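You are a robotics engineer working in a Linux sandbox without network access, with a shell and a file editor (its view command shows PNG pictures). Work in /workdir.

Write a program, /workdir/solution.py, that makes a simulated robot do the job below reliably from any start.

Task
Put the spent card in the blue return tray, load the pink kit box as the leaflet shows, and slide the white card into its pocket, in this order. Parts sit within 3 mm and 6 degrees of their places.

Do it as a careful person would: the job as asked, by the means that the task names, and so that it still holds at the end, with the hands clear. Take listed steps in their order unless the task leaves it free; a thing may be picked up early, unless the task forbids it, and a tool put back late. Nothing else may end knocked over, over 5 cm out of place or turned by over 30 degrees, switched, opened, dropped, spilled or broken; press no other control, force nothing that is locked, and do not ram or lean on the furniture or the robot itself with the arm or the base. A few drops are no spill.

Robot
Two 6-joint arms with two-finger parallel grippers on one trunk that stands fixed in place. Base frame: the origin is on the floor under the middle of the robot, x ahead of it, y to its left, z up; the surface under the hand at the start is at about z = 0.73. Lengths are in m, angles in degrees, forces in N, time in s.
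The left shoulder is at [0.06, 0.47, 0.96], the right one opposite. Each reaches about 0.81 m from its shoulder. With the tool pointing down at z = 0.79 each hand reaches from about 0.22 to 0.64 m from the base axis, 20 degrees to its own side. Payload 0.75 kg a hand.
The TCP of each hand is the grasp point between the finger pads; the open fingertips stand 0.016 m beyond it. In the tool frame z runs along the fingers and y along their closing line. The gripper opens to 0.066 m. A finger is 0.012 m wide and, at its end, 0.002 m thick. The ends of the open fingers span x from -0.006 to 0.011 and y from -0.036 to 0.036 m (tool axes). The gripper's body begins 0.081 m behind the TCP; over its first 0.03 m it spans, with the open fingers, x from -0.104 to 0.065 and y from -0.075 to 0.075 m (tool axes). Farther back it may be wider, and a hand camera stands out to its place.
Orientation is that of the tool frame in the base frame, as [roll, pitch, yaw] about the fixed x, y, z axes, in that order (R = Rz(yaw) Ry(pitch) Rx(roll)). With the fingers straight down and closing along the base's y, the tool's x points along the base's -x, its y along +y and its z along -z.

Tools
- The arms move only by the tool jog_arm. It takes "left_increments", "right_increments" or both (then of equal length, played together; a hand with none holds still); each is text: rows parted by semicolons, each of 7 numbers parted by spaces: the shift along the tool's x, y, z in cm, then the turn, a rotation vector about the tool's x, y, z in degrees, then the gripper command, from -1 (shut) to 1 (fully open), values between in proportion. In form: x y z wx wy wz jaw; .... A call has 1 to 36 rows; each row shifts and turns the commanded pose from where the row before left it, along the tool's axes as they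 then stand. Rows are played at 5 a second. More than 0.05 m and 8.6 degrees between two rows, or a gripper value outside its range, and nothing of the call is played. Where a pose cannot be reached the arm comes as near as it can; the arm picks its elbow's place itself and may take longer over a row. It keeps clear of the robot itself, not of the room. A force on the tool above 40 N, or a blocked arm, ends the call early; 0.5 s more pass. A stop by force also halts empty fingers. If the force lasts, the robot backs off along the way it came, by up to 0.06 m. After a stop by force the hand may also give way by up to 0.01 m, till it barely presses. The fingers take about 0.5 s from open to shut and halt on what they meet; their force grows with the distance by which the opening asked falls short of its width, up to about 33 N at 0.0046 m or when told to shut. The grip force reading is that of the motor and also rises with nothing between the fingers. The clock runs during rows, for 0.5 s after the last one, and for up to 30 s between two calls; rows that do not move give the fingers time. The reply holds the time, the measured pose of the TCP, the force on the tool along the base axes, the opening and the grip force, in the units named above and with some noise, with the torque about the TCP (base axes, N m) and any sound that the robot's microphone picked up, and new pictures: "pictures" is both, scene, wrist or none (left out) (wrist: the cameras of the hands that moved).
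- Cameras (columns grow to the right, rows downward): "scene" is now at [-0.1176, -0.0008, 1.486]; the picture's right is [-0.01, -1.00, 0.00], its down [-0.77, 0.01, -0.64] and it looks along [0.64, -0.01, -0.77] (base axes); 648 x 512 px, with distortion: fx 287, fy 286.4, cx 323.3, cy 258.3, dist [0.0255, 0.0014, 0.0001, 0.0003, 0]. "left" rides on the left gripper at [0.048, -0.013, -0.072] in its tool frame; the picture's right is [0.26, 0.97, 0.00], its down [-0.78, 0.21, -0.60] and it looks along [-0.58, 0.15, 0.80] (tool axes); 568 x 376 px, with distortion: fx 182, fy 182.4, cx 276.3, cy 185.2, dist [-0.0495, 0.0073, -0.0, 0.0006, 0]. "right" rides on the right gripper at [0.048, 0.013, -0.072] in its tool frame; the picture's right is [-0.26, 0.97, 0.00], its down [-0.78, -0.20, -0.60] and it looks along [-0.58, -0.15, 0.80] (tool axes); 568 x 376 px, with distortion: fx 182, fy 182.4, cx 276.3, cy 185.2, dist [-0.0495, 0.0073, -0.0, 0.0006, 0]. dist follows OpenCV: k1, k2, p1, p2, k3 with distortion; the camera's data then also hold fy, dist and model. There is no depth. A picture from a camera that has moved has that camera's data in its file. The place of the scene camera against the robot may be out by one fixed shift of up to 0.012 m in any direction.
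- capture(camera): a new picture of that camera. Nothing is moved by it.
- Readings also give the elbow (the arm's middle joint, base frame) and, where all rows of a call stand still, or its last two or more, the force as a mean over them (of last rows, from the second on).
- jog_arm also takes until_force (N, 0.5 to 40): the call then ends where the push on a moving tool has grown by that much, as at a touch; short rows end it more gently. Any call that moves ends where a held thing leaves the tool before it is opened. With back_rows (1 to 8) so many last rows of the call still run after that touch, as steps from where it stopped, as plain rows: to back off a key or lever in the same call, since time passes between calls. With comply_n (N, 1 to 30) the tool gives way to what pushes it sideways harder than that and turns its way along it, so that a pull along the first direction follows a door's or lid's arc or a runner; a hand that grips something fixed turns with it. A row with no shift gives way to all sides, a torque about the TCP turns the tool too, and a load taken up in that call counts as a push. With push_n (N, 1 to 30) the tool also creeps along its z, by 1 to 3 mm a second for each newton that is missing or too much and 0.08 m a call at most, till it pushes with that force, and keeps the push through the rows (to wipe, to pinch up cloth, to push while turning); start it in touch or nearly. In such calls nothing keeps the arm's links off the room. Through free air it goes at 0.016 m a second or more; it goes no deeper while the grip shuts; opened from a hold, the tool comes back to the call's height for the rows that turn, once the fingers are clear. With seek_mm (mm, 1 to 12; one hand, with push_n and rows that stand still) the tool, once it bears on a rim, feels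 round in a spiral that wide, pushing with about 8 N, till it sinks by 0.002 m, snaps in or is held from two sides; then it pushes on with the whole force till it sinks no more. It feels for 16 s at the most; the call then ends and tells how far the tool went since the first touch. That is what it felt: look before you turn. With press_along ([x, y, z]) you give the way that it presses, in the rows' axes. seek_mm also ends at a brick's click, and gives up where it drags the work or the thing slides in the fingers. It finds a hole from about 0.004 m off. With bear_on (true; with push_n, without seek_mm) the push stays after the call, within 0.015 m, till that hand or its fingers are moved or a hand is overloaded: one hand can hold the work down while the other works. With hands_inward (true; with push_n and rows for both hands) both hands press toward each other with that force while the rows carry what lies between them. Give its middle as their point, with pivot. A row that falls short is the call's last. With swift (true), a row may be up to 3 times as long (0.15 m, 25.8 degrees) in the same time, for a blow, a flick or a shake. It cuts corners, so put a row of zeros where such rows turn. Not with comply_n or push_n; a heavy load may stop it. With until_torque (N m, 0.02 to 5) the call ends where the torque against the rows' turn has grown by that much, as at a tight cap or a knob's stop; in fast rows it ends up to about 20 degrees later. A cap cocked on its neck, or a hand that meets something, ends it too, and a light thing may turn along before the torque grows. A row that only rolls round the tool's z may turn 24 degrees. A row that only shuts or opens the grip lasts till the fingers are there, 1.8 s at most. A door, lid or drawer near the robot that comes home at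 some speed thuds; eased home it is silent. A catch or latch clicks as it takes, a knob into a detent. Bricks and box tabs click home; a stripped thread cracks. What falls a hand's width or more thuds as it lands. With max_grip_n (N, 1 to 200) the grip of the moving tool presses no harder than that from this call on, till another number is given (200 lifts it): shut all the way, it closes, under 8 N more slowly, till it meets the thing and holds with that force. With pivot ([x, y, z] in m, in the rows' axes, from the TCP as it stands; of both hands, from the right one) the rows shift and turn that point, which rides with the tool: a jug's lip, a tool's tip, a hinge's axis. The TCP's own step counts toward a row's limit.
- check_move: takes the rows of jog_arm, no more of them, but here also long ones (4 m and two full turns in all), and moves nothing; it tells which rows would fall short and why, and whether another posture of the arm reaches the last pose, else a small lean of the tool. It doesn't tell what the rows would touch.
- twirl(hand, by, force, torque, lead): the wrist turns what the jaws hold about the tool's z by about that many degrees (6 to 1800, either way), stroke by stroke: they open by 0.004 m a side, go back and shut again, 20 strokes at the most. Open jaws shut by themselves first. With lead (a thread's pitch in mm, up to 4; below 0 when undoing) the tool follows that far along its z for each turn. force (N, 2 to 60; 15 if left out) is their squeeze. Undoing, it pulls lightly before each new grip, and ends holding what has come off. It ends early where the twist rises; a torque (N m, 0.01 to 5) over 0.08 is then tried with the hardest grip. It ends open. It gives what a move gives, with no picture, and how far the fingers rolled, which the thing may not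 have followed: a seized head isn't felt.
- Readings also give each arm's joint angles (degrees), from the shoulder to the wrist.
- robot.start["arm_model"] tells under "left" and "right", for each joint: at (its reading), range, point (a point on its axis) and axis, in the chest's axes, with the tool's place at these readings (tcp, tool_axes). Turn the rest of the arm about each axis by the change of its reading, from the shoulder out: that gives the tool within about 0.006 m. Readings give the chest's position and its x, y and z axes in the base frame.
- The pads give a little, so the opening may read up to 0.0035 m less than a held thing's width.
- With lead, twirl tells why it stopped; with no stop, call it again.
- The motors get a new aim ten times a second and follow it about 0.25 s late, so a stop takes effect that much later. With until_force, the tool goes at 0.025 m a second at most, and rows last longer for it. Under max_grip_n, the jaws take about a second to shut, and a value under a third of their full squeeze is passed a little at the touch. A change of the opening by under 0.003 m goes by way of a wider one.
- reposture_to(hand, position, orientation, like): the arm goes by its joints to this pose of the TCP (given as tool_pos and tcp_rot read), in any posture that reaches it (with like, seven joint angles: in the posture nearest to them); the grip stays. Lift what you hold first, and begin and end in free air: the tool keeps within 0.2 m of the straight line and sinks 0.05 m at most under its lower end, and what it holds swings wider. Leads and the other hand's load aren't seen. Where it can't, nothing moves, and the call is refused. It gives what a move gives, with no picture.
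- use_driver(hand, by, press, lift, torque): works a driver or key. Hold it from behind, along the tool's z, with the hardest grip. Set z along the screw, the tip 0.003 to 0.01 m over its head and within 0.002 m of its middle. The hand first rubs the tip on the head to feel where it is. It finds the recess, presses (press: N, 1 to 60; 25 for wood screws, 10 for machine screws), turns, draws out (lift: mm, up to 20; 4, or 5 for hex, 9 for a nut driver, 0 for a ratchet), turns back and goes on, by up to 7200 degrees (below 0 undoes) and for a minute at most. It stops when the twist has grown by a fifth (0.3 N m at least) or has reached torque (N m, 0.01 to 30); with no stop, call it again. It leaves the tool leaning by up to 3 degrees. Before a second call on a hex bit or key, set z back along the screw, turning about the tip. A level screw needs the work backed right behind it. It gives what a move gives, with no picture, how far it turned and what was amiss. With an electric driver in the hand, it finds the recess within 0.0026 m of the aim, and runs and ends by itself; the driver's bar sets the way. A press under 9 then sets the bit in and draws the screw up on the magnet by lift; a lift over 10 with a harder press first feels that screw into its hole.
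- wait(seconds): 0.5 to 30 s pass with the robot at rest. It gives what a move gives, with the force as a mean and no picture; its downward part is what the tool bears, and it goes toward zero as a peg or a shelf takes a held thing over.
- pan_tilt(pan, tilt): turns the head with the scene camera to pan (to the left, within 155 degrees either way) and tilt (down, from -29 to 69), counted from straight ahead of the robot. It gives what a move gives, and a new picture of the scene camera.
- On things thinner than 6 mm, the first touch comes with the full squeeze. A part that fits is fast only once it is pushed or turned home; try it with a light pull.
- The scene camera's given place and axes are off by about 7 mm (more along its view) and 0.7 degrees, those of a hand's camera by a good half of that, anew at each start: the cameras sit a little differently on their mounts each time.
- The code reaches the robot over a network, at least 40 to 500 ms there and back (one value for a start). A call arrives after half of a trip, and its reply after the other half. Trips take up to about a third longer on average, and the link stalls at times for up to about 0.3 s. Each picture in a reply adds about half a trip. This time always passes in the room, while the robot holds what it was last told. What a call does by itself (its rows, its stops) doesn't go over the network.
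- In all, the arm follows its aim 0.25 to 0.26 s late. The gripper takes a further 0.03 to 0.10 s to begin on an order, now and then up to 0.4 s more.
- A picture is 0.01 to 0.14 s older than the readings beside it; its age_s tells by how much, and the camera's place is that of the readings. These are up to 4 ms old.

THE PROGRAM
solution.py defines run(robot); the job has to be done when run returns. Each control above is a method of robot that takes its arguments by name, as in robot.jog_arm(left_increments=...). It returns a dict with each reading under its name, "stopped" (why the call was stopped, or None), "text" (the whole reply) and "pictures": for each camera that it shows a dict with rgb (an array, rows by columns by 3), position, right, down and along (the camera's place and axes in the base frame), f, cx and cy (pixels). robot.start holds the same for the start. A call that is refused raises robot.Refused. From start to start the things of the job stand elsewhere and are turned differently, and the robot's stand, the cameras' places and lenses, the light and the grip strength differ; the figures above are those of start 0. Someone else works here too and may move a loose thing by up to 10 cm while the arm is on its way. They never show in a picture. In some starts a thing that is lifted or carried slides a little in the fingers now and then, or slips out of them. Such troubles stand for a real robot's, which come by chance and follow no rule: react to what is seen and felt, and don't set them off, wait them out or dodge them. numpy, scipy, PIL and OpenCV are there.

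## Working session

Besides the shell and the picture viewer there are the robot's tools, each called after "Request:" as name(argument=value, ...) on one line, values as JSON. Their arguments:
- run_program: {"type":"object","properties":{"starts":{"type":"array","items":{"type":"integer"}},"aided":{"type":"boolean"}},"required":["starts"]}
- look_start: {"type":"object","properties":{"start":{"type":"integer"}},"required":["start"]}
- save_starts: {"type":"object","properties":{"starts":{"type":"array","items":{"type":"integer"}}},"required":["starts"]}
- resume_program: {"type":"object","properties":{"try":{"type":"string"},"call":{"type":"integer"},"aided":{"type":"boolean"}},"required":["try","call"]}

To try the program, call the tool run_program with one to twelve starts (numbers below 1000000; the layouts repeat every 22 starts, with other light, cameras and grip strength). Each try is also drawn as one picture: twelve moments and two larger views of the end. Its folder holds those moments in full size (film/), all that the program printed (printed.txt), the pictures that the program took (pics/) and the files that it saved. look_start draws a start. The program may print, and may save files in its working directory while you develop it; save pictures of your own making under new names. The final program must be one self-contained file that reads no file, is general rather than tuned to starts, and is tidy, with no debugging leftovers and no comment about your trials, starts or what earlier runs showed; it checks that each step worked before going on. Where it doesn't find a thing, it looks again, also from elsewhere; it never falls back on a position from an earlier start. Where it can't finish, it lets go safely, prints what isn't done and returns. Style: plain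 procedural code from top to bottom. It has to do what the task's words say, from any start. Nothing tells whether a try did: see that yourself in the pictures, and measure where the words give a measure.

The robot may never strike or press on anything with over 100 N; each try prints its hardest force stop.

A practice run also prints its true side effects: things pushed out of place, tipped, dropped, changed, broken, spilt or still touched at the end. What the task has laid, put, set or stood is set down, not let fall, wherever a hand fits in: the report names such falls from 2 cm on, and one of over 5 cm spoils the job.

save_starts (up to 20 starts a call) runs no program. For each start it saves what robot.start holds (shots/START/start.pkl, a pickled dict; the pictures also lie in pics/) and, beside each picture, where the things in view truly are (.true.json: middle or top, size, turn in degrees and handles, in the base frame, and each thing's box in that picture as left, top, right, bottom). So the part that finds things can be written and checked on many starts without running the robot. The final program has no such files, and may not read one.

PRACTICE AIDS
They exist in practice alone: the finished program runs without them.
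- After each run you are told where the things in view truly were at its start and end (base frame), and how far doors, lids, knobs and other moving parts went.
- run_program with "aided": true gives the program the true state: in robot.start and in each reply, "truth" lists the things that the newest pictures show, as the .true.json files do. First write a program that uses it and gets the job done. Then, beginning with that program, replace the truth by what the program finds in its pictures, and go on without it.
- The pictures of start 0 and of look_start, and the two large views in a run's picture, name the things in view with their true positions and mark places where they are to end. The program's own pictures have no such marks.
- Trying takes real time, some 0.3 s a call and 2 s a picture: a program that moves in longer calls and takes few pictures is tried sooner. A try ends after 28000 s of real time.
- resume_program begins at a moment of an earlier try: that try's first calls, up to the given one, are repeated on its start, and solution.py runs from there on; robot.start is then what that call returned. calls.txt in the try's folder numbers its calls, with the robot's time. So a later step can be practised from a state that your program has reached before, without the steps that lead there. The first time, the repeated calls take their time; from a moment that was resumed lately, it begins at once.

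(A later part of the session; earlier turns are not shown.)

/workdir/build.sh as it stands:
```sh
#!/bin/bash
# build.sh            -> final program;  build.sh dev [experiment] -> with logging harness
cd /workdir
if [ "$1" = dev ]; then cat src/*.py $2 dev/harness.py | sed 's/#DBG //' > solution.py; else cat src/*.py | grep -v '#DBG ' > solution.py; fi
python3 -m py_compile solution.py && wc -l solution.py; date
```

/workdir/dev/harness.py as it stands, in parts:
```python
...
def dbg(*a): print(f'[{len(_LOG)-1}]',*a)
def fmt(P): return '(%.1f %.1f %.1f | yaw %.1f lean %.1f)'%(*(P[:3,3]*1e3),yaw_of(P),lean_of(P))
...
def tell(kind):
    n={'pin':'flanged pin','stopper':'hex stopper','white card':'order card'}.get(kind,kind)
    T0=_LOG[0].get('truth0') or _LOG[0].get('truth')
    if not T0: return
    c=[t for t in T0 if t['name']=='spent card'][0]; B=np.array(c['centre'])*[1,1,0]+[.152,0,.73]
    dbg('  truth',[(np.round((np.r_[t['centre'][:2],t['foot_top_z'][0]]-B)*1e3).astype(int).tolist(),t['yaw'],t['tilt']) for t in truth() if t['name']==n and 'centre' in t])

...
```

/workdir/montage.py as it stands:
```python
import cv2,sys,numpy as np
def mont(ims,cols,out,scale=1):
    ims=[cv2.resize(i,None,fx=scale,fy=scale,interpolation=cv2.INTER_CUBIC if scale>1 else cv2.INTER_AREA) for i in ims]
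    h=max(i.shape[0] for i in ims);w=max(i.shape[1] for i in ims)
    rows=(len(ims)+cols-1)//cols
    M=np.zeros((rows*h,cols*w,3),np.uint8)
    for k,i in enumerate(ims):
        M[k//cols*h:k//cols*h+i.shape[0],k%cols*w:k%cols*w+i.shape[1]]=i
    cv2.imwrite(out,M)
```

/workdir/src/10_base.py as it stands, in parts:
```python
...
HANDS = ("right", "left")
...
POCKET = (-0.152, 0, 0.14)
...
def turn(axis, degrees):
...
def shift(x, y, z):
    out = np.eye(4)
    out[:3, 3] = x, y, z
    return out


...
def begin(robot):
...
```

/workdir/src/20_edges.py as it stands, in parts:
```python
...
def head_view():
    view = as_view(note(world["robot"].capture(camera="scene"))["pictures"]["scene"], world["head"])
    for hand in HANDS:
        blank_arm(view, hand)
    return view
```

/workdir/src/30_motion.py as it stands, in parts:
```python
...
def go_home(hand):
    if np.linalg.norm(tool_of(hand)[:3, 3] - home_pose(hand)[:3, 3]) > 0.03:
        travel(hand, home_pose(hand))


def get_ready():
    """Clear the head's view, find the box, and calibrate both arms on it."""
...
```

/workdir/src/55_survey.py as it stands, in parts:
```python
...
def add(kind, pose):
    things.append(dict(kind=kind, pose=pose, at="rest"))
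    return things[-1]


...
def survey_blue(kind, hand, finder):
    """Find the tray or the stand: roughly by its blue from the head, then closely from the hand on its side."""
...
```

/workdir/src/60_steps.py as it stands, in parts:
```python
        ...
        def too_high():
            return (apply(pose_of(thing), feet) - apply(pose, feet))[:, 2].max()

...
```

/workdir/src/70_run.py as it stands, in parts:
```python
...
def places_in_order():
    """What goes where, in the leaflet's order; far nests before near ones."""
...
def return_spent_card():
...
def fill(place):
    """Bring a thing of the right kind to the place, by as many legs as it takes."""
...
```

```bash
cd /workdir && cat src/50_grasps.py src/55_survey.py
```

```text
# ---------------------------------------------------------------- choosing grasps

BACK = 0.045
# Where each kind is gripped: along it, how high, its width there, and what speaks against that place.
HOLDS = {"pin": [(0, 0.039, 0.02, 0)], "stopper": [(0, 0.025, 0.024, 0)],
         "bump stop": [(0, 0.021, 0.04, 0), (0, 0.0425, 0.008, 3)],
         "divider": [(-x, 0.084, 0.003, 40 * x) for x in (0, 0.03, 0.055, 0.075, 0.095)],
         "spent card": [(-x, 0.064, 0.001, 25 * x) for x in (0, 0.03, 0.06)],
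         "white card": [(-x, 0.064, 0.001, 25 * x) for x in (0, 0.03, 0.06, 0.09)]}
TILTS = (0, 8, 16, 24, 32, 39, 46, 53, 59, 64, -16, -32)
SYMMETRY = {"pin": 10, "bump stop": 10, "stopper": 60, "divider": 180, "spent card": 180, "white card": 180}
LIFTS = {"pin": 0.022, "stopper": 0.022, "bump stop": 0.022, "divider": 0.04, "white card": 0.04, "spent card": 0.06}
NO_GOOD, DETOUR = -100, 5


def grasps_of(kind):
    """All the ways to hold that kind, each with the thing's pose in the tool's frame."""
    grasps = []
    for hand, (x, z, width, cost), tilt in itertools.product(HANDS, HOLDS[kind], TILTS):
        if kind in NESTS or 0 <= tilt <= 59:
            for spin in range(0, 60, 10) if kind == "stopper" else (0,):
                tool = turn("z", spin) @ shift(x, 0, z) @ pointing(0, tilt) @ shift(*-PAD)
                grasps.append(dict(hand=hand, kind=kind, pose=inverse(tool), width=width,
                                   cost=cost + (tilt / 40) ** 2 + (tilt < 0)))
    return sorted(grasps, key=lambda grasp: grasp["cost"])


def opening_for(grasp):
    return min(grasp["width"] + 0.018, OPEN)


def comfort(q):
    """How well the arm can steer in this posture, and how far it is from its joints' limits: zero at best."""
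    a = q / DEG
    cramped = np.maximum([(32 - a[2]) / 8, (30 - a[4]) / 7, (a[4] - 100) / 8, (a[1] - 61) / 3], 0)
    return -np.square(cramped).sum() - (a[3] / 110) ** 4 - (a[5] / 125) ** 4 - (a[3] / 150) ** 2 - (a[5] / 150) ** 2


def best_tool(grasp, place, blocks):
    """The merit of the best tool pose that has the thing at the place, and that pose. The ways up and back count too."""
    hand, held, found = grasp["hand"], inverse(grasp["pose"]), []
    if place["at"] == "hand":
        others_half = block((-1, -0.5, 0), (1, 0.008, 1), shift(0, place["pose"][1, 3], 0) @ turn("z", 90 - 90 * SIDE[hand]))
        blocks = stacked(list(zip(*blocks)) + [others_half])
    for spin in range(0, 360, SYMMETRY[grasp["kind"]]):
        tool = place["pose"] @ turn("z", spin) @ held
        q = joints_for(hand, tool)
        if q is not None:
            found.append((comfort(q), spin, tool, q))
    best = NO_GOOD, None
    for ease, _, tool, q in sorted(found, reverse=True):
        if ease <= best[0]:
            break
        others = [joints_for(hand, p) for p in (shift(0, 0, place["lift"]) @ tool, tool @ shift(0, 0, -BACK))]
        if any(other is None for other in others):
            continue
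        gap = 0.012
        for posture in [q] + others:
            if gap > 0.001:
                gap = min(gap, clearance(hand, posture, opening_for(grasp), blocks))
        merit = min(ease, comfort(others[0])) - ((0.012 - gap) * 300) ** 2
        if gap > 0.001 and merit > best[0]:
            best = merit, tool
    return best


def place_of(thing):
    return dict(pose=pose_of(thing), lift=LIFTS[thing["kind"]] * (thing["at"] != "hand"), at=thing["at"])


def spots_for(thing):
    """Where a thing may change hands or be gripped anew: free places on the table, or the air for plates."""
    if thing["kind"] not in NESTS:
        return [dict(pose=world["base"] @ shift(0.35, 0, 1.0) @ turn("z", 90), lift=0, at="hand")]
    others = [t["pose"][:2, 3] for t in things if t is not thing and t["at"] == "rest"]
    places = [(-0.232, y) for y in (0, 0.06, -0.06, 0.12, -0.12, -0.18, -0.26)] + [(-0.215, y) for y in (-0.33, -0.42, -0.5)]
    return [dict(pose=shift(*p, 0), lift=0.025, at="rest") for p in places
            if all(np.linalg.norm(p - other) > 0.06 for other in others)]


def plan(thing, goal):
    """The best first leg of the thing's way to the goal: merit, grasp, tool pose to take it at, and where it goes."""
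    blocks, places, memo = obstacles(None, [thing]), [place_of(thing), goal], {}
    grasps = grasps_of(thing["kind"])
    if thing["at"] == "hand":
        grasps = [grasp for grasp in grasps if grasp["hand"] != thing["hand"]]
    else:
        places += spots_for(thing)

    def tool_at(g, p):
        if (g, p) not in memo:
            memo[g, p] = best_tool(grasps[g], places[p], blocks)
        return memo[g, p]

    def leg(a, b, least, barred=None):
        best = least, None
        for g, grasp in enumerate(grasps):
            if grasp["hand"] != barred and -grasp["cost"] > best[0] and tool_at(g, a)[0] - grasp["cost"] > best[0]:
                merit = tool_at(g, a)[0] + tool_at(g, b)[0] - grasp["cost"]
                if merit > best[0]:
                    best = merit, g
        return best

    best = *leg(1, 0, NO_GOOD * 0.9), 1
    for p in range(2, len(places)):
        second, later = leg(1, p, best[0] + DETOUR)
        if later is not None:
            first, g = leg(0, p, best[0] + DETOUR - second, grasps[later]["hand"] if places[p]["at"] == "hand" else None)
            if g is not None:
                best = first + second - DETOUR, g, p
                #DBG world['g2'] = grasps[later]
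    merit, g, p = best
    return (merit, None, None, None) if g is None else (merit, grasps[g], tool_at(g, 0)[1], places[p])
# ---------------------------------------------------------------- surveying

TABLE = (-0.32, -0.62), (0.2, 0.22)
LOOKOUTS = [(-0.22, -0.42), (-0.07, -0.42), (0.08, -0.38), (-0.1, -0.3), (-0.23, -0.25), (-0.24, -0.05)]


def viewpoint(hand, target, reach, swing=0, lean=0):
    """A tool pose from which the hand's camera has the point in clear view, beside the fingers."""
    blocks, screen, best = obstacles(hand), stacked(box_walls()), (NO_GOOD, None)
    for far, aside, tilt in itertools.product((0, 0.04, 0.08, 0.13), range(-75, 76, 25), range(-30, 61, 15)):
        ray = apply(mount_of(hand), (reach + far) * unit(np.array([0, -0.42, 1])))
        pose = shift(*target) @ pointing(heading_to(hand, target) + aside, tilt) @ shift(*-ray)
        q = joints_for(hand, pose)
        if q is None:
            continue
        merit = comfort(q) - 25 * far - ((aside - swing) / 35) ** 2 - ((tilt - lean) / 25) ** 2
        if merit > best[0] and clearance(hand, q, OPEN, blocks, load_of(hand)) > 0.025:
            merit -= 10 * hidden(np.array([target]) + [0, 0, 0.01], (pose @ mount_of(hand))[:3, 3], screen)[0]
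            best = max(best, (merit, pose), key=lambda b: b[0])
    return best[1]


def look_at(hand, target, reach=0.24, swing=0, lean=0):
    """A list with a view of the point, or an empty one if the hand finds no place to look from."""
    pose = viewpoint(hand, target, reach, swing, lean)
    if pose is None:
        return []
    travel(hand, pose)
    return [look(hand)]


def colour_mask(view, colour):
    red, green, blue = view["image"].transpose(2, 0, 1)
    if colour == "blue":
        return (blue - red > 0.55 * (view["image"].mean(2) + 12)) & (blue > green) & (view["free"] > 0)
    return (np.minimum(red, green) - blue > 0.2 * (red + 15)) & (red > 0.95 * green) & (view["free"] > 0)


def share_of(views, colour, points):
    """How many of the points that show in the views have that colour, as a share."""
    hits = seen = 0
    for view in views:
        uv = pixels(view, points[~hidden(points, view["pose"][:3, 3], stacked(box_walls()))])[None]
        if uv.size:
            hits += look_up(colour_mask(view, colour).astype(np.float32), uv).sum()
            seen += look_up(view["free"], uv).sum()
    return hits / max(seen, 1)


def blue_patch(view, side):
    """The middle of what the head sees of blue on that side of the box."""
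    rows, columns = np.nonzero(colour_mask(view, "blue"))
    points = on_level(view, np.column_stack([columns, rows]), 0.04) if len(rows) else np.zeros((0, 3))
    points = points[(np.abs(points[:, 0]) < 0.35) & (np.abs(points[:, 1] * side - 0.47) < 0.47 - OUTER[1])]
    return np.median(points, 0) if len(points) > 20 else None


def fit_blue(views, points, near):
    """Shift and turn the points over the table till they lie on blue in all the views."""
    tries = np.array([[near[0], near[1], 0]])
    for metres, angle, blur in ((0.045, 2, 6), (0.015, 0.15, 3), (0.005, 0.05, 1.5), (0.002, 0.02, 1)):
        tries = np.vstack([tries, tries[DICE.integers(len(tries), size=4000)] + DICE.normal(size=(4000, 3)) * (metres, metres, angle)])
        flat = (points[:, 0] + 1j * points[:, 1]) * np.exp(1j * tries[:, 2:]) + tries[:, :1] + 1j * tries[:, 1:2]
        placed, merit = np.dstack([flat.real, flat.imag, np.broadcast_to(points[:, 2], flat.shape)]), 0
        for view in views:
            image = cv2.GaussianBlur((colour_mask(view, "blue") - 0.4 * view["free"]).astype(np.float32), (0, 0), blur)
            merit = merit + look_up(image, pixels(view, placed)).mean(1)
        tries = tries[np.argsort(-merit)[:25]]
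    return shift(*tries[0, :2], 0) @ turn("z", tries[0, 2] / DEG)


def scan(views, kind, low, high, lie=shift(0, 0, 0.002)):
    """The likeliest places of a part in this region, each with how well its edges show there."""
    step, side = 0.0025, 16
    counts = np.ceil((np.array(high) - low) / (step * side)).astype(int)
    cells = (np.array(list(itertools.product(range(side), repeat=2))) - (side - 1) / 2) * step
    moves = np.hstack([cells @ lie[:2, :3], np.zeros((len(cells), 3))])
    total, weight, screen = np.zeros(counts * side), np.full(counts * side, 0.25), screens()
    for view in views:
        score, trust = np.zeros((2, *total.shape), np.float32)
        for i, j in np.ndindex(*counts):
            pose = shift(*(low + (np.array([i, j]) + 0.5) * step * side), 0) @ lie
            ahead = apply(inverse(view["pose"]), pose[:3, 3])
            sharp = min(view["f"] / np.linalg.norm(ahead) / 700, 1)
            if ahead[2] > 0.45 * np.linalg.norm(ahead) and sharp > 0.3:
                sums, count = agreement(view, pose, model_of(kind, pose, screen), moves, 0.7 * (sharp > 0.5))
                tile = np.s_[i * side:(i + 1) * side, j * side:(j + 1) * side]
                score[tile], trust[tile] = sums.reshape(side, side) / max(count, 1), sharp * min(count / 80, 1) ** 2
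        total += (0.9 * cv2.dilate(score, np.ones((3, 3))) + 0.1 * score) * trust
        weight += trust
    merit = total / weight
    peaks = np.argwhere((merit == cv2.dilate(merit, np.ones((11, 11)))) & (merit > 0.3))
    return [(merit[i, j], shift(*(low + (np.array([i, j]) + 0.5) * step), 0) @ lie) for i, j in peaks]


def middle_of(thing):
    return apply(pose_of(thing), size_of(thing) * (0, 0, 0.5))


def count_of(kind):
    return sum(thing["kind"] == kind for thing in things)


def add(kind, pose):
    things.append(dict(kind=kind, pose=pose, at="rest"))
    return things[-1]


def resting_spread(thing, mm):
    """How far a thing at rest may be from where it is thought to be."""
    if thing["kind"] in NESTS:
        level = inverse(thing["pose"]) @ shift(*thing["pose"][:3, 3])
        return spread_of((mm, mm, 2), (0.1, 0.1, 2 + 1.5 * mm if thing["kind"] == "stopper" else 0.1), level)
    if thing["kind"] == "tray":
        return spread_of((mm, mm, 1.5), (0.2, 0.2, mm / 3))
    return spread_of((1.5 * mm, mm, 1.5), (1.5, 0.3, 0.5 + mm / 4))


def find_parts(views, region=TABLE):
    """Add the parts that the views show and that are not yet known."""
    sightings = [(merit, kind, pose) for kind in NESTS if count_of(kind) < len(NESTS[kind])
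                 for merit, pose in scan(views, kind, *region)]
    for merit, kind, pose in sorted(sightings, key=lambda s: -s[0]):
        core = apply(pose, np.vstack([ring(0.007, z, ANY, 8)[:, :3] for z in (0.008, 0.017, 0.026)]))
        taken = any(np.linalg.norm(middle_of(t) - core.mean(0)) < 0.024 for t in things if t["kind"] in NESTS)
        if (count_of(kind) == len(NESTS[kind]) or taken or distance(core.mean(0)[None], stacked(fixtures())) < -0.002
                or (share_of(views, "yellow", core) > 0.45) != (kind == "stopper")):
            continue
        fits = [match([view], kind, pose @ turn("z", spin), resting_spread(dict(kind=kind, pose=pose @ turn("z", spin)), 5), screens(), 400)
                for view in views if "hand" in view and look_up(view["free"], pixels(view, core)[None]).mean() > 0.7
                for spin in ((0, 20, 40) if kind == "stopper" else (0,))]
        best = max(fits, key=lambda f: f["clear"] * min(f["seen"], 90), default=dict(clear=0))
        #DBG dbg('  part?', kind, '%.2f' % merit, fmt(pose), '%.2f' % best["clear"], fmt(best.get("pose", pose)))
        if best["clear"] > 0.45:
            add(kind, best["pose"])


def find_tray(views, near):
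    x, y, z = np.array(SIZES["tray"]) * (0.5, 0.5, 1) - 0.003
    pose = fit_blue(views, skin((-x, -y, 0.004), (x, y, z), 0.04), near)
    found = match([v for v in views if "hand" in v], "tray", pose, resting_spread(dict(kind="tray"), 6), screens())
    #DBG dbg('  tray', fmt(pose), fmt(found["pose"]), '%.2f' % found["clear"])
    if found["clear"] > 0.4:
        add("tray", found["pose"])


def find_stand(views, near):
    """Both dividers stand side by side in the stand, and the white card beside them."""
    face = skin((-0.128, 0, 0.045), (0.128, 0, 0.101), 0.03)
    pair = fit_blue(views, np.vstack([face + [0, 0.025, 0], face - [0, 0.025, 0]]), near)
    close, spread = [v for v in views if "hand" in v], spread_of((9, 4, 1), (1, 0.3, 1.5))
    dividers = [match(close, "divider", pair @ shift(0, y, 0.008), spread, screens()) for y in (0.025, -0.025)]
    #DBG dbg('  dividers', fmt(pair), [(fmt(f["pose"]), '%.2f' % f["clear"]) for f in dividers])
    if min(f["clear"] for f in dividers) < 0.4:
        return
    plates = [add("divider", f["pose"]) for f in dividers]
    cards = [match(close, "white card", plate["pose"] @ shift(0, y, 0), spread_of((2, 1.5, 1), (1.5, 0.2, 0.5)), screens())
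             for plate, y in zip(plates, (0.05, -0.05))]
    #DBG dbg('  cards', [(fmt(f["pose"]), '%.2f' % f["clear"]) for f in cards])
    best = int(np.argmax([f["clear"] for f in cards]))
    add("white card", cards[best]["pose"])
    add("stand", plates[best]["pose"] @ shift(0, 0, -0.008))


def survey_parts():
    """Look over the table till all the parts are found, each time from other places."""
    for swing, reach in ((0, 0.24), (40, 0.2), (-40, 0.2)):
        if all(count_of(kind) == len(NESTS[kind]) for kind in NESTS):
            return
        go_home("left")
        go_home("right")
        views = [head_view()]
        world["unseen"] = 0.06
        for x, y in LOOKOUTS:
            views += look_at("right", (x, y, 0.02), reach, swing)
        world["unseen"] = 0
        find_parts(views)


def survey_blue(kind, hand, finder):
    """Find the tray or the stand: roughly by its blue from the head, then closely from the hand on its side."""
    for turned in (0, 25, -25):
        if count_of(kind):
            return
        go_home("left")
        go_home("right")
        views = [head_view()]
        near = blue_patch(views[0], SIDE[hand])
        if near is None:
            near = np.array([0, 0.4 * SIDE[hand], 0.04])
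        world["unseen"] = 0.105
        for swing in (-30, 30):
            views += look_at(hand, near, 0.28, swing + turned)
        world["unseen"] = 0
        finder(views, near)
```

```bash
cd /workdir && cat src/60_steps.py src/70_run.py dev/harness.py dev/off.py dev/show.py
```

```text
# ---------------------------------------------------------------- taking and putting

CLEAR = 0.4
NUDGES = [(0, 0), (0, 0), (0.0015, 0), (-0.0015, 0), (0, 0.0015), (0, -0.0015)]
CARD_LEAN = 30


def forget(thing):
    things[:] = [t for t in things if t is not thing]


def feet_of(thing):
    """The points by which a thing's place is judged: the middle of a part's foot, the lower corners of a plate."""
    return np.zeros((1, 3)) if thing["kind"] in NESTS else np.array([[0.5, 0, 0], [-0.5, 0, 0]]) * size_of(thing)


def locate(thing, views, spread):
    """Measure where a thing is. Tells whether it was there."""
    found = match(views, thing["kind"], pose_of(thing), spread, screens(thing))
    #DBG dbg('  locate', thing["kind"], fmt(found["pose"]), 'moved', untwist(inverse(pose_of(thing)) @ found["pose"]) * [1e3, 1e3, 1e3, 57, 57, 57], found["seen"], '%.2f %.2f' % (found["share"], found["clear"]), world['res'][:2], 'w %.1f' % (arms[thing['hand']]['width'] * 1e3) if thing['at'] == 'hand' else '')
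    if found["clear"] > CLEAR:
        thing["pose"] = inverse(tool_of(thing["hand"])) @ found["pose"] if thing["at"] == "hand" else found["pose"]
    return found["clear"] > CLEAR


def check_hold(hand, cameras):
    """Measure with these hands' cameras how the thing sits in the fingers."""
    thing, views = arms[hand]["held"], [look(camera) for camera in cameras]
    pads = inverse(thing["pose"]) @ shift(*PAD)
    for slide in (1, 3):
        if locate(thing, views, spread_of((2.5 * slide, 0.7, 2.5 * slide), (1, 3 * slide, 1.5), pads)):
            return
    raise Trouble(f"the {thing['kind']} does not show in the {hand} hand")


def let_go(hand):
    """Open the fingers and draw them back."""
    thing = arms[hand]["held"]
    arms[hand]["held"] = None
    if thing["hand"] == hand:
        thing.update(pose=pose_of(thing), at="rest")
    grip(hand, min(thing["width"] + 0.016, OPEN))
    glide(hand, tool_of(hand) @ shift(0, 0, -BACK), free=False)


def take(thing, grasp, tool):
    """Grip a thing where it rests, or out of the other hand. Gives False if it has to be planned for anew."""
    hand, planned, views = grasp["hand"], pose_of(thing), []
    giver = thing["hand"] if thing["at"] == "hand" else None
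    grip(hand, opening_for(grasp), rest=0)
    travel(hand, tool @ shift(0, 0, -BACK))
    for back, mm in ((0.02, 6), (0, 2)):
        views.append(look(hand))
        if not locate(thing, views, resting_spread(thing, mm)):
            if not giver:
                forget(thing)
            raise Trouble(f"the {thing['kind']} is not where it was")
        moved = untwist(inverse(planned) @ pose_of(thing))
        if back and (np.linalg.norm(moved[:3]) > 0.02 or np.linalg.norm(moved[3:]) > 7 * DEG):
            return False
        goal = pose_of(thing) @ inverse(planned) @ tool @ shift(0, 0, -back)
        glide(hand, goal)
    settle(hand, goal, 0.0015)
    grip(hand, 0)
    if not -0.0045 < arms[hand]["width"] - grasp["width"] < 0.003:
        grip(hand, opening_for(grasp))
        glide(hand, tool_of(hand) @ shift(0, 0, -BACK), free=False)
        raise Trouble(f"the {hand} hand missed the {thing['kind']}")
    held, pinched = inverse(tool_of(hand)) @ pose_of(thing), apply(inverse(grasp["pose"]), PAD)
    if not giver:
        thing["origin"] = place_of(thing)
    thing.update(at="hand", hand=hand, pose=shift(0, -apply(held, pinched)[1], 0) @ held, width=grasp["width"])
    arms[hand]["held"] = thing
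    if giver:
        let_go(giver)
        go_home(giver)
    else:
        glide(hand, shift(0, 0, LIFTS[thing["kind"]]) @ tool_of(hand), free=False)
    check_hold(hand, [hand])
    return True


def way_in(kind, place):
    """The stages of the last stretch as shifts from the place, each with how closely it is to be held."""
    if place["at"] == "rest":
        return [((0, 0, place["lift"]), 0.002), ((0, 0, -0.002), None)]
    if kind in NESTS:
        depth = FOAM - NEST_FLOOR[kind]
        return [((0, 0, depth + 0.011), 0.002), ((0, 0, depth + 0.007), 0.0008), ((0, 0, -0.001), None)]
    if kind == "divider":
        return [((0, 0, 0.122), 0.002), ((0, 0, 0.11), 0.001), ((0, 0, 0.085), None), ((0, 0, 0.04), 0.0012),
                ((0, 0, 0.018), None), ((0, 0, 0.001), None)]
    return [((-0.006, 0, 0.058), 0.002), ((-0.006, 0, 0.05), 0.001), ((0.002, 0, 0.041), None), ((0.002, 0, 0.028), None),
            ((0.001, 0, 0), None)]


def lower(hand, goal, stages, cameras):
    """Bring the held thing down stage by stage, measuring at each. Where it catches, go back up and aim anew."""
    thing = arms[hand]["held"]
    feet, k, snags = feet_of(thing), 0, 0
    while k < len(stages):
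        offset, tolerance = stages[k]
        pose = shift(*NUDGES[snags], 0) @ shift(*offset) @ goal

        def too_high():
            return (apply(pose_of(thing), feet) - apply(pose, feet))[:, 2].max()

        if k or snags:
            glide(hand, pose @ inverse(thing["pose"]), 0.004, free=False)
            if too_high() > 0.0025:
                glide(hand, shift(0, 0, -0.001) @ pose @ inverse(thing["pose"]), 0.004, free=False)
        #DBG dbg('  stage', k, (apply(pose_of(thing), feet) - apply(pose, feet)).ravel() * 1e3, _LOG[-1].get(hand + '_contact_force'))
        check_hold(hand, cameras)
        if tolerance:
            settle(hand, pose @ inverse(thing["pose"]), tolerance, apply(thing["pose"], feet))
        elif too_high() > 0.005:
            snags += 1
            #DBG dbg('  SNAG', too_high())
            if snags == len(NUDGES):
                glide(hand, shift(*stages[0][0]) @ goal @ inverse(thing["pose"]), free=False)
                raise Trouble(f"the {thing['kind']} does not go in")
            k = max(j for j in range(k) if stages[j][1]) - 1
        k += 1


def is_seated(thing, place):
    miss = inverse(place["pose"]) @ thing["pose"]
    spin = yaw_of(miss) % SYMMETRY[thing["kind"]]
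    feet = apply(miss @ turn("z", -round(yaw_of(miss) / 180) * 180), feet_of(thing)) - feet_of(thing)
    if thing["kind"] == "stopper" and min(spin, 60 - spin) > 4.5:
        return False
    return np.abs(feet[:, 2]).max() < 0.004 and np.abs(feet[:, :2]).max() < 0.006 and lean_of(miss) < 7


def hover(hand, place):
    """Carry the held thing over the place. Gives the pose that it is to have there."""
    thing = arms[hand]["held"]
    tool = best_tool(thing, place, obstacles(None, [thing]))[1]
    if tool is None:
        raise Trouble(f"the {hand} hand cannot bring the {thing['kind']} to its place")
    travel(hand, shift(0, 0, place["lift"]) @ tool)
    return tool @ thing["pose"]


def put(hand, place):
    """Set the held thing into the place, let go, and see how it sits."""
    thing, cameras = arms[hand]["held"], [hand]
    goal = hover(hand, place)
    if place["at"] == "hand":
        return
    if thing["kind"] not in NESTS and look_at(OTHER[hand], (*goal[:2, 3], 0.19), 0.26, 0, 45):
        cameras.append(OTHER[hand])
    lower(hand, goal, way_in(thing["kind"], place), cameras)
    let_go(hand)
    if place["at"] == "rest":
        thing["pose"] = goal
    elif locate(thing, [look(camera) for camera in cameras], spread_of((1.5, 1.5, 2), 1.5)) and is_seated(thing, place):
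        thing["at"], place["filled"] = "goal", True


def tray_place():
    """Where the spent card is set on its edge: along the tray's far side, leaning toward the robot."""
    tray = next(t for t in things if t["kind"] == "tray")["pose"]
    outward = turn("z", heading_to("right", tray[:3, 3]))[:3, 0]
    tray = tray @ turn("z", 0 if tray[:3, 1] @ outward > 0 else 180)
    return dict(pose=tray @ shift(0, 0.038, 0.003) @ turn("x", CARD_LEAN), lift=0.07, at="goal", tray=tray)


def lay_card(hand):
    """Set the card's lower edge on the tray's floor and let the card sink down on one finger."""
    card, tray = arms[hand]["held"], next(t for t in things if t["kind"] == "tray")
    hover(hand, tray_place())
    if not locate(tray, [look(hand)], resting_spread(tray, 6)):
        forget(tray)
        raise Trouble("the tray is not where it was")
    place = tray_place()
    goal = min((place["pose"] @ turn("z", spin) for spin in (0, 180)), key=lambda p: -p[:3, 0] @ pose_of(card)[:3, 0])
    check_hold(hand, [hand])
    tool = goal @ inverse(card["pose"])
    settle(hand, shift(0, 0, 0.05) @ tool, 0.0015, apply(card["pose"], feet_of(card)))
    glide(hand, shift(0, 0, 0.008) @ tool, 0.005)
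    settle(hand, shift(0, 0, 0.008) @ tool, 0.0015, apply(card["pose"], feet_of(card)))
    glide(hand, tool, 0.003, free=False)
    #DBG check_hold(hand, [hand]); head_view()
    card.update(pose=place["tray"] @ shift(0, 0.038, 0.004) @ turn("x", 90), at="goal")
    arms[hand]["held"] = None
    grip(hand, 0.03)
    #DBG look(hand)
    across = place["tray"][:3, 1]
    glide(hand, shift(*(-0.016 * across - [0, 0, 0.022])) @ tool, 0.003, free=False)
    #DBG look(hand)
    glide(hand, shift(*(-0.034 * across - [0, 0, 0.008])) @ tool, 0.003, free=False)
    #DBG look(hand)
    glide(hand, shift(0, 0, 0.06) @ tool_of(hand), free=False)
    views = look_at(hand, apply(place["tray"], (0, 0, 0)), 0.2)
    inside = apply(place["tray"], skin((-0.095, -0.025, 0.005), (0.095, 0.025, 0.005)))
    #DBG dbg('  yellow', share_of(views, "yellow", inside))
    if share_of(views, "yellow", inside) < 0.35:
        raise Trouble("the spent card does not lie in the tray")
# ---------------------------------------------------------------- the job

def places_in_order():
    """What goes where, in the leaflet's order; far nests before near ones."""
    places = [dict(kind=kind, pose=shift(x, y, NEST_FLOOR[kind]), lift=FOAM - NEST_FLOOR[kind] + 0.012)
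              for kind in NESTS for x, y in NESTS[kind]]
    places += [dict(kind="divider", pose=shift(0, y, SLOT_FLOOR), lift=0.124) for y in SLOTS[::-1]]
    places.append(dict(kind="white card", pose=shift(*POCKET) @ turn("y", -3) @ turn("z", 90), lift=0.06))
    return [dict(place, at="goal", filled=False) for place in places]


def return_spent_card():
    card = next(t for t in things if t["kind"] == "spent card")
    for _ in range(4):
        survey_blue("tray", "right", find_tray)
        if card["at"] == "rest":
            _, grasp, tool, _ = plan(card, tray_place())
            #DBG dbg('PLAN card', grasp and grasp['hand'], grasp and fmt(tool))
            go_home(OTHER[grasp["hand"]])
            if not take(card, grasp, tool):
                continue
        return lay_card(card["hand"])


def fill(place):
    """Bring a thing of the right kind to the place, by as many legs as it takes."""
    kind = place["kind"]
    for _ in range(8):
        if place["filled"]:
            return
        if kind in NESTS:
            survey_parts()
        free = [t for t in things if t["kind"] == kind and t["at"] == "hand"]
        free = free or [t for t in things if t["kind"] == kind and t["at"] == "rest"]
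        (merit, grasp, tool, target), thing = max(((plan(t, place), t) for t in free), key=lambda p: p[0][0])
        #DBG dbg('PLAN', kind, fmt(place['pose']), '%.1f' % merit, grasp and (grasp['hand'], grasp['width'], fmt(tool), '->', target['at'], fmt(target['pose'])))
        if grasp is None:
            raise Trouble(f"no hand can bring a {kind} to its place")
        if thing["at"] != "hand":
            go_home(OTHER[grasp["hand"]])
        if take(thing, grasp, tool):
            put(grasp["hand"], target)
        #DBG tell(kind)


def run(robot):
    begin(robot)
    add("spent card", shift(*POCKET) @ turn("z", 90))
    get_ready()
    survey_blue("stand", "left", find_stand)
    survey_blue("tray", "right", find_tray)
    survey_parts()
    #DBG [dbg(t['kind'], fmt(t['pose'])) for t in things]
    return_spent_card()
    #DBG tell('spent card')
    for place in places_in_order():
        fill(place)
    for hand in HANDS:
        go_home(hand)

import pickle as _pk, time as _time, traceback as _tb, sys as _sys
_LOG=[]
class _Rec:
    def __init__(s,robot):
        s._r=robot; s.start=robot.start; s.Refused=robot.Refused; _LOG.append(dict(robot.start,call='start',args={},tag='start'))
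    def __getattr__(s,name):
        def f(**k):
            fr=_sys._getframe(1); st=[]
            while fr and len(st)<9 and fr.f_code.co_name not in('run','_main'): st.append(fr.f_code.co_name); fr=fr.f_back
            snap=_pk.dumps(({a:b for a,b in world.items() if a not in('robot','views')},arms,things)) if name!='capture' and any(n in st for n in('travel','grip')) else None
            t0=_time.time(); r=getattr(s._r,name)(**k); r['wall']=_time.time()-t0
            _LOG.append(dict(r,call=name,args=k,state=snap,tag='<'.join(st),cal={h:(a['cal'].copy(),a['mount'].copy()) for h,a in arms.items()},base=world.get('base'),head=world.get('head'),
                things=[{a:(b.copy() if isinstance(b,np.ndarray) else b) for a,b in t.items()} for t in things]))
            return r
        return f
def dbg(*a): print(f'[{len(_LOG)-1}]',*a)
def fmt(P): return '(%.1f %.1f %.1f | yaw %.1f lean %.1f)'%(*(P[:3,3]*1e3),yaw_of(P),lean_of(P))
def truth(): 
    return next((r['truth'] for r in reversed(_LOG) if r.get('truth')),[])
np.set_printoptions(suppress=True,linewidth=200,precision=2)
_main=run
def run(robot):
    t=_time.process_time(); w=_time.time()
    try: _main(_Rec(robot))
    except Exception: print(_tb.format_exc())
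    finally:
        _dump(); print('cpu',_time.process_time()-t,'wall',_time.time()-w,'calls',len(_LOG),'pics',sum(len(r.get('pictures',())) for r in _LOG)); print(' \n'*3000)
def restore(rundir,k):
    """dev only: take up the state that an earlier try had just before its call k+1"""
    L=_pk.load(open('/workdir/runs/'+rundir+'/log.pkl','rb')); st=L[k+1]['state']
    w,a,t=_pk.loads(st); world.update(w); arms.update(a); things[:]=t; _LOG[0]['truth0']=L[0].get('truth0',L[0].get('truth'))
def tell(kind):
    n={'pin':'flanged pin','stopper':'hex stopper','white card':'order card'}.get(kind,kind)
    T0=_LOG[0].get('truth0') or _LOG[0].get('truth')
    if not T0: return
    c=[t for t in T0 if t['name']=='spent card'][0]; B=np.array(c['centre'])*[1,1,0]+[.152,0,.73]
    dbg('  truth',[(np.round((np.r_[t['centre'][:2],t['foot_top_z'][0]]-B)*1e3).astype(int).tolist(),t['yaw'],t['tilt']) for t in truth() if t['name']==n and 'centre' in t])

def _dump():
    out=[]
    for r in _LOG:
        r=dict(r)
        if r.get('pictures'): r['pictures']={c:dict(p,rgb=cv2.imencode('.jpg',p['rgb'],[cv2.IMWRITE_JPEG_QUALITY,97,cv2.IMWRITE_JPEG_SAMPLING_FACTOR,cv2.IMWRITE_JPEG_SAMPLING_FACTOR_444])[1]) for c,p in r['pictures'].items()}
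        out.append(r)
    _pk.dump(out,open('log.pkl','wb'))
"""offline helpers: load a run's log into the solution's state"""
import sys,glob,pickle,types,numpy as np,cv2
sys.path.insert(0,'/workdir'); sys.path.insert(0,'/workdir/dev')
from show import load,rdir
from montage import mont
S=types.ModuleType('S')
exec(compile(''.join(open(f).read() for f in sorted(glob.glob('/workdir/src/*.py'))).replace('#DBG ',''),'SRC','exec'),S.__dict__)
S.dbg=print; S.world['res']=(0,0)
S.fmt=lambda P:'(%.1f %.1f %.1f | yaw %.1f lean %.1f)'%(*(P[:3,3]*1e3),S.yaw_of(P),S.lean_of(P))
globals().update({k:v for k,v in S.__dict__.items() if not k.startswith('__')})
np.set_printoptions(suppress=True,linewidth=200,precision=2)
def state(L,i,calfrom=None):
    r=L[i]; c=L[calfrom if calfrom is not None else min(i+1,len(L)-1)]
    S.world.update(base=c['base'],head=c['head'],unseen=0)
    for h in HANDS:
        S.arms[h]=dict(shoulder=np.array([0.06,0.47*SIDE[h],0.96]),cal=c['cal'][h][0].copy(),mount=c['cal'][h][1],held=None,sights=[],settled=True,jaw=1.)
    for k in range(i+1):
        if 'left_tool_pos' in L[k] or 'right_tool_pos' in L[k]: note(L[k])
    S.things[:]=[dict(t) for t in r.get('things',[])]
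    for t in S.things:
        if t['at']=='hand': S.arms[t['hand']]['held']=t
def getview(L,i,cam,calfrom=None):
    state(L,i,calfrom); p=L[i]['pictures'][cam]; p=dict(p,rgb=p['rgb'])
    if cam=='scene': return as_view(p,S.world['head'])
    v=as_view(p,tool_of(cam)@mount_of(cam))
    for s in finger_solids(S.arms[cam]['width']): blank(v,v['free'],apply(inverse(mount_of(cam)),s))
    blank_arm(v,OTHER[cam])
    return dict(v,hand=cam,q=S.arms[cam]['q'])
def rectify(v,origin,ex,ey,xr,yr,ppm=5000,grid=.01,gamma=1):
    xs=np.arange(*xr,1/ppm); ys=np.arange(*yr,1/ppm)[::-1]
    P=np.array(origin)+xs[None,:,None]*np.array(ex)+ys[:,None,None]*np.array(ey)
    uv=pixels(v,P).astype(np.float32)
    im=cv2.remap(v['rgb'],uv[...,0],uv[...,1],cv2.INTER_CUBIC)[:,:,::-1]
    im=(255*(im/255.)**gamma).astype(np.uint8).copy()
    for x in np.arange(np.ceil(xr[0]/grid)*grid,xr[1],grid):
        u=int((x-xr[0])*ppm); cv2.putText(im,'%d'%round(x*1e3),(u-8,12),0,.4,(0,255,0),1)
        for y in np.arange(np.ceil(yr[0]/grid)*grid,yr[1],grid):
            w=int((yr[1]-y)*ppm); cv2.circle(im,(u,w),1,(0,255,0),-1); cv2.putText(im,'%d'%round(y*1e3),(0,w+4),0,.4,(0,255,0),1)
    return im
def crop(v,centre,half=50,sc=6,pts=(),gamma=1):
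    c=np.round(centre).astype(int); M=np.array([[sc,0,-(c[0]-half)*sc],[0,sc,-(c[1]-half)*sc]],float)
    im=cv2.warpAffine(v['rgb'][:,:,::-1],M,(2*half*sc,2*half*sc),flags=cv2.INTER_CUBIC)
    im=(255*(im/255.)**gamma).astype(np.uint8).copy()
    for k,P in enumerate(pts):
        for u in np.array(P).reshape(-1,2): cv2.circle(im,tuple(np.clip(M@[*u,1],-9999,9999).round().astype(int)),1,((0,0,255),(0,255,0),(255,100,0),(0,255,255))[k%4],-1)
    return im
def save(ims,cols,sc=1,name='a'): mont(ims,cols,f'/workdir/tmp/{name}.png',sc)
def truths(L,i=0):
    T0={}
    for t in L[i]['truth']: T0.setdefault(t['name'],[]).append(t)
    return T0
import sys,pickle,cv2,glob,numpy as np
sys.path.insert(0,'/workdir')
from montage import mont
def rdir(run):
    a=str(run).split('.')
    return sorted(glob.glob(f'/workdir/runs/{int(a[0]):03d}_*'+(f'start{a[1]}' if len(a)>1 else '')))[0]
class Pic(dict):
    def __getitem__(s,k):
        v=dict.__getitem__(s,k)
        return cv2.imdecode(v,1) if k=='rgb' and v.ndim<3 else v
def load(run):
    L=pickle.load(open(rdir(run)+'/log.pkl','rb'))
    for r in L:
        if r.get('pictures'): r['pictures']={c:Pic(p) for c,p in r['pictures'].items()}
    return L
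if __name__=='__main__':
    L=load(sys.argv[1]); cols=int(sys.argv[2]); sc=float(sys.argv[3]); ims=[]
    for a in sys.argv[4:]:
        i=int(a.rstrip('lrs')); c={'l':'left','r':'right','s':'scene'}.get(a[-1]) or list(L[i]['pictures'])[0]
        im=L[i]['pictures'][c]['rgb'][:,:,::-1].copy()
        cv2.putText(im,a,(3,15),0,0.5,(0,0,255),1); ims.append(im)
    mont(ims,cols,'/workdir/tmp/a.png',sc)
```

View /workdir/start0/pics/000_scene.png

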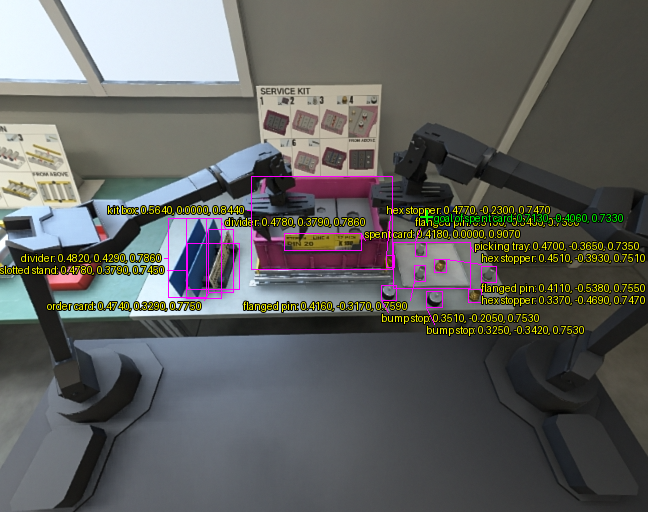

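```bash
cd /workdir && cat dev/feas.py dev/layouts.py; ls runs/013_start6 shots | head -60; cat dev/e7.py
```

```text
import sys,time; sys.path.insert(0,'/workdir/dev')
from off import *
from layouts import layout
def setup(s):
    T=layout(s); B=np.array(T['spent card'][0]['centre'])*[1,1,0]+[.152,0,.73]
    L=load(7) if 'L7' not in globals() else L7; globals()['L7']=L
    state(L,62); S.world['base']=shift(*-B)
    for h in HANDS: S.arms[h]['cal'][:]=0
    S.things.clear()
    names={'flanged pin':'pin','hex stopper':'stopper','bump stop':'bump stop','divider':'divider','order card':'white card','spent card':'spent card'}
    for n,k in names.items():
        for t in T[n]:
            S.things.append(dict(kind=k,at='rest',pose=shift(*(np.r_[t['centre'][:2],t['foot_top_z'][0]]-B))@turn('z',t['yaw']+(90 if k in('divider','stopper') else 0))))
    t=T['blue return tray'][0];S.things.append(dict(kind='tray',at='rest',pose=shift(*(np.r_[t['top'][:2],.73]-B))@turn('z',t['yaw'])))
    return B
def tilt(g): return int(round(np.arctan2(-g['pose'][0,2],-g['pose'][2,2])/DEG))
def desc(g): return '%s%d%s'%(g['hand'][0].upper(),tilt(g),'s' if g['width']==.008 else '' if g['kind'] in NESTS else '@%d'%(1e3*apply(inverse(g['pose']),PAD)[0]))
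if __name__=='__main__':
  for s in [int(a) for a in sys.argv[1:]] or range(22):
    B=setup(s); t0=time.time(); out=[]
    d=[t for t in S.things if t['kind']=='divider']; w=[t for t in S.things if t['kind']=='white card'][0]
    S.things.append(dict(kind='stand',at='rest',pose=min(d,key=lambda t:np.linalg.norm(t['pose'][:3,3]-w['pose'][:3,3]))['pose']@shift(0,0,-.008)))
    goals=[('spent card',tray_place())]+[(p['kind'],p) for p in places_in_order()]
    for k,goal in goals:
        c=[(plan(t,goal),t,S.world.get('g2')) for t in S.things if t['kind']==k and t['at']=='rest']
        (m,g,tool,pl),t,g2=max(c,key=lambda a:a[0][0])
        out.append('FAIL' if g is None else '%s%s(%.0f)'%(desc(g),'' if pl is goal else '>'+desc(g2),-m))
        t.update(at='goal',pose=goal['pose'])
    print(s,B[:2],' '.join(out),'%.0fs'%(time.time()-t0),flush=True)
import json,glob,numpy as np
def layout(s):
    best={}
    for f in sorted(glob.glob(f'/workdir/shots/{s}/pics/*.true.json')):
        d=json.load(open(f)); T=[v for v in d.values() if isinstance(v,list)][0] if isinstance(d,dict) else d
        for t in T:
            best.setdefault((t['name'],tuple(t.get('centre',t.get('top')))),t)
    out={}
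    for t in best.values(): out.setdefault(t['name'],[]).append(t)
    return out
if __name__=='__main__':
    for s in range(22):
        T=layout(s); print(s,[len(T.get(n,[])) for n in ('flanged pin','hex stopper','bump stop','divider','order card')],[n for n in T if n not in('flanged pin','hex stopper','bump stop','divider','order card','spent card','kit box','picking tray','return tray','blue return tray')], T['spent card'][0]['centre'], T['picking tray'][0]['centre'],T['picking tray'][0]['yaw'])
    print({n:T[n] for n in T if 'stand' in n or 'rack' in n})
runs/013_start6:
calls.txt
film
film.png
log.pkl
pics
printed.txt
solution.py

shots:
0
1
10
11
12
13
14
15
16
17
18
19
2
20
21
22
23
3
4
5
6
7
8
9
def run(robot):
    begin(robot); get_ready()
    head=head_view(); P=blue_spots(head)
    for x,y in ((0.33,-0.48),(0.48,-0.5),(0.65,-0.45),(0.6,-0.3),(0.45,-0.3),(0.3,-0.26),(0.3,-0.05)):
        t=apply(world['base'],(x,y,0.75))
        if x>.4: t[1]=min(t[1],-.29)
        else: t[0]=min(t[0],-.235) if t[1]>-.28 else t[0]
        look_at('right',t,.22); dbg(x,y,fmt(tool_of('right')),world['res'])
    go_home('right')
    t=np.median(P[P[:,1]>0],0); dbg(t,(P[:,1]>0).sum(),np.median(P[P[:,1]<0],0),(P[:,1]<0).sum())
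    for sw in (-35,35):
        look_at('left',t,.28,sw); dbg(fmt(tool_of('left')),world['res'])
    look_at('left',(-.24,.08,.02),.22); dbg(fmt(tool_of('left')),world['res'])
    look_at('left',(-.153,0,.18),.2,0,30); dbg(fmt(tool_of('left')),world['res'])
```

```bash
cd /workdir && cat > dev/e8.py <<'EOF'
def run(robot):
    begin(robot)
    add("spent card", shift(*POCKET) @ turn("z", 90))
    get_ready()
    survey_blue("stand", "left", find_stand)
    survey_blue("tray", "right", find_tray)
    [dbg(t['kind'], fmt(t['pose'])) for t in things]
    return_spent_card()
    tell('spent card')
    for place in places_in_order()[8:]:
        fill(place)
    for hand in HANDS:
        go_home(hand)
    head_view()
EOF
python3 - <<'EOF'
import re
p='/workdir/src/60_steps.py'; s=open(p).read()
s=s.replace("elif too_high() > 0.005:","elif too_high() > 0.005 and place_is_hole:") if False else s
open(p,'w').write(s)
EOF
./build.sh dev dev/e8.py
```

```text
1666 solution.py
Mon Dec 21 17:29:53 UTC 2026
```

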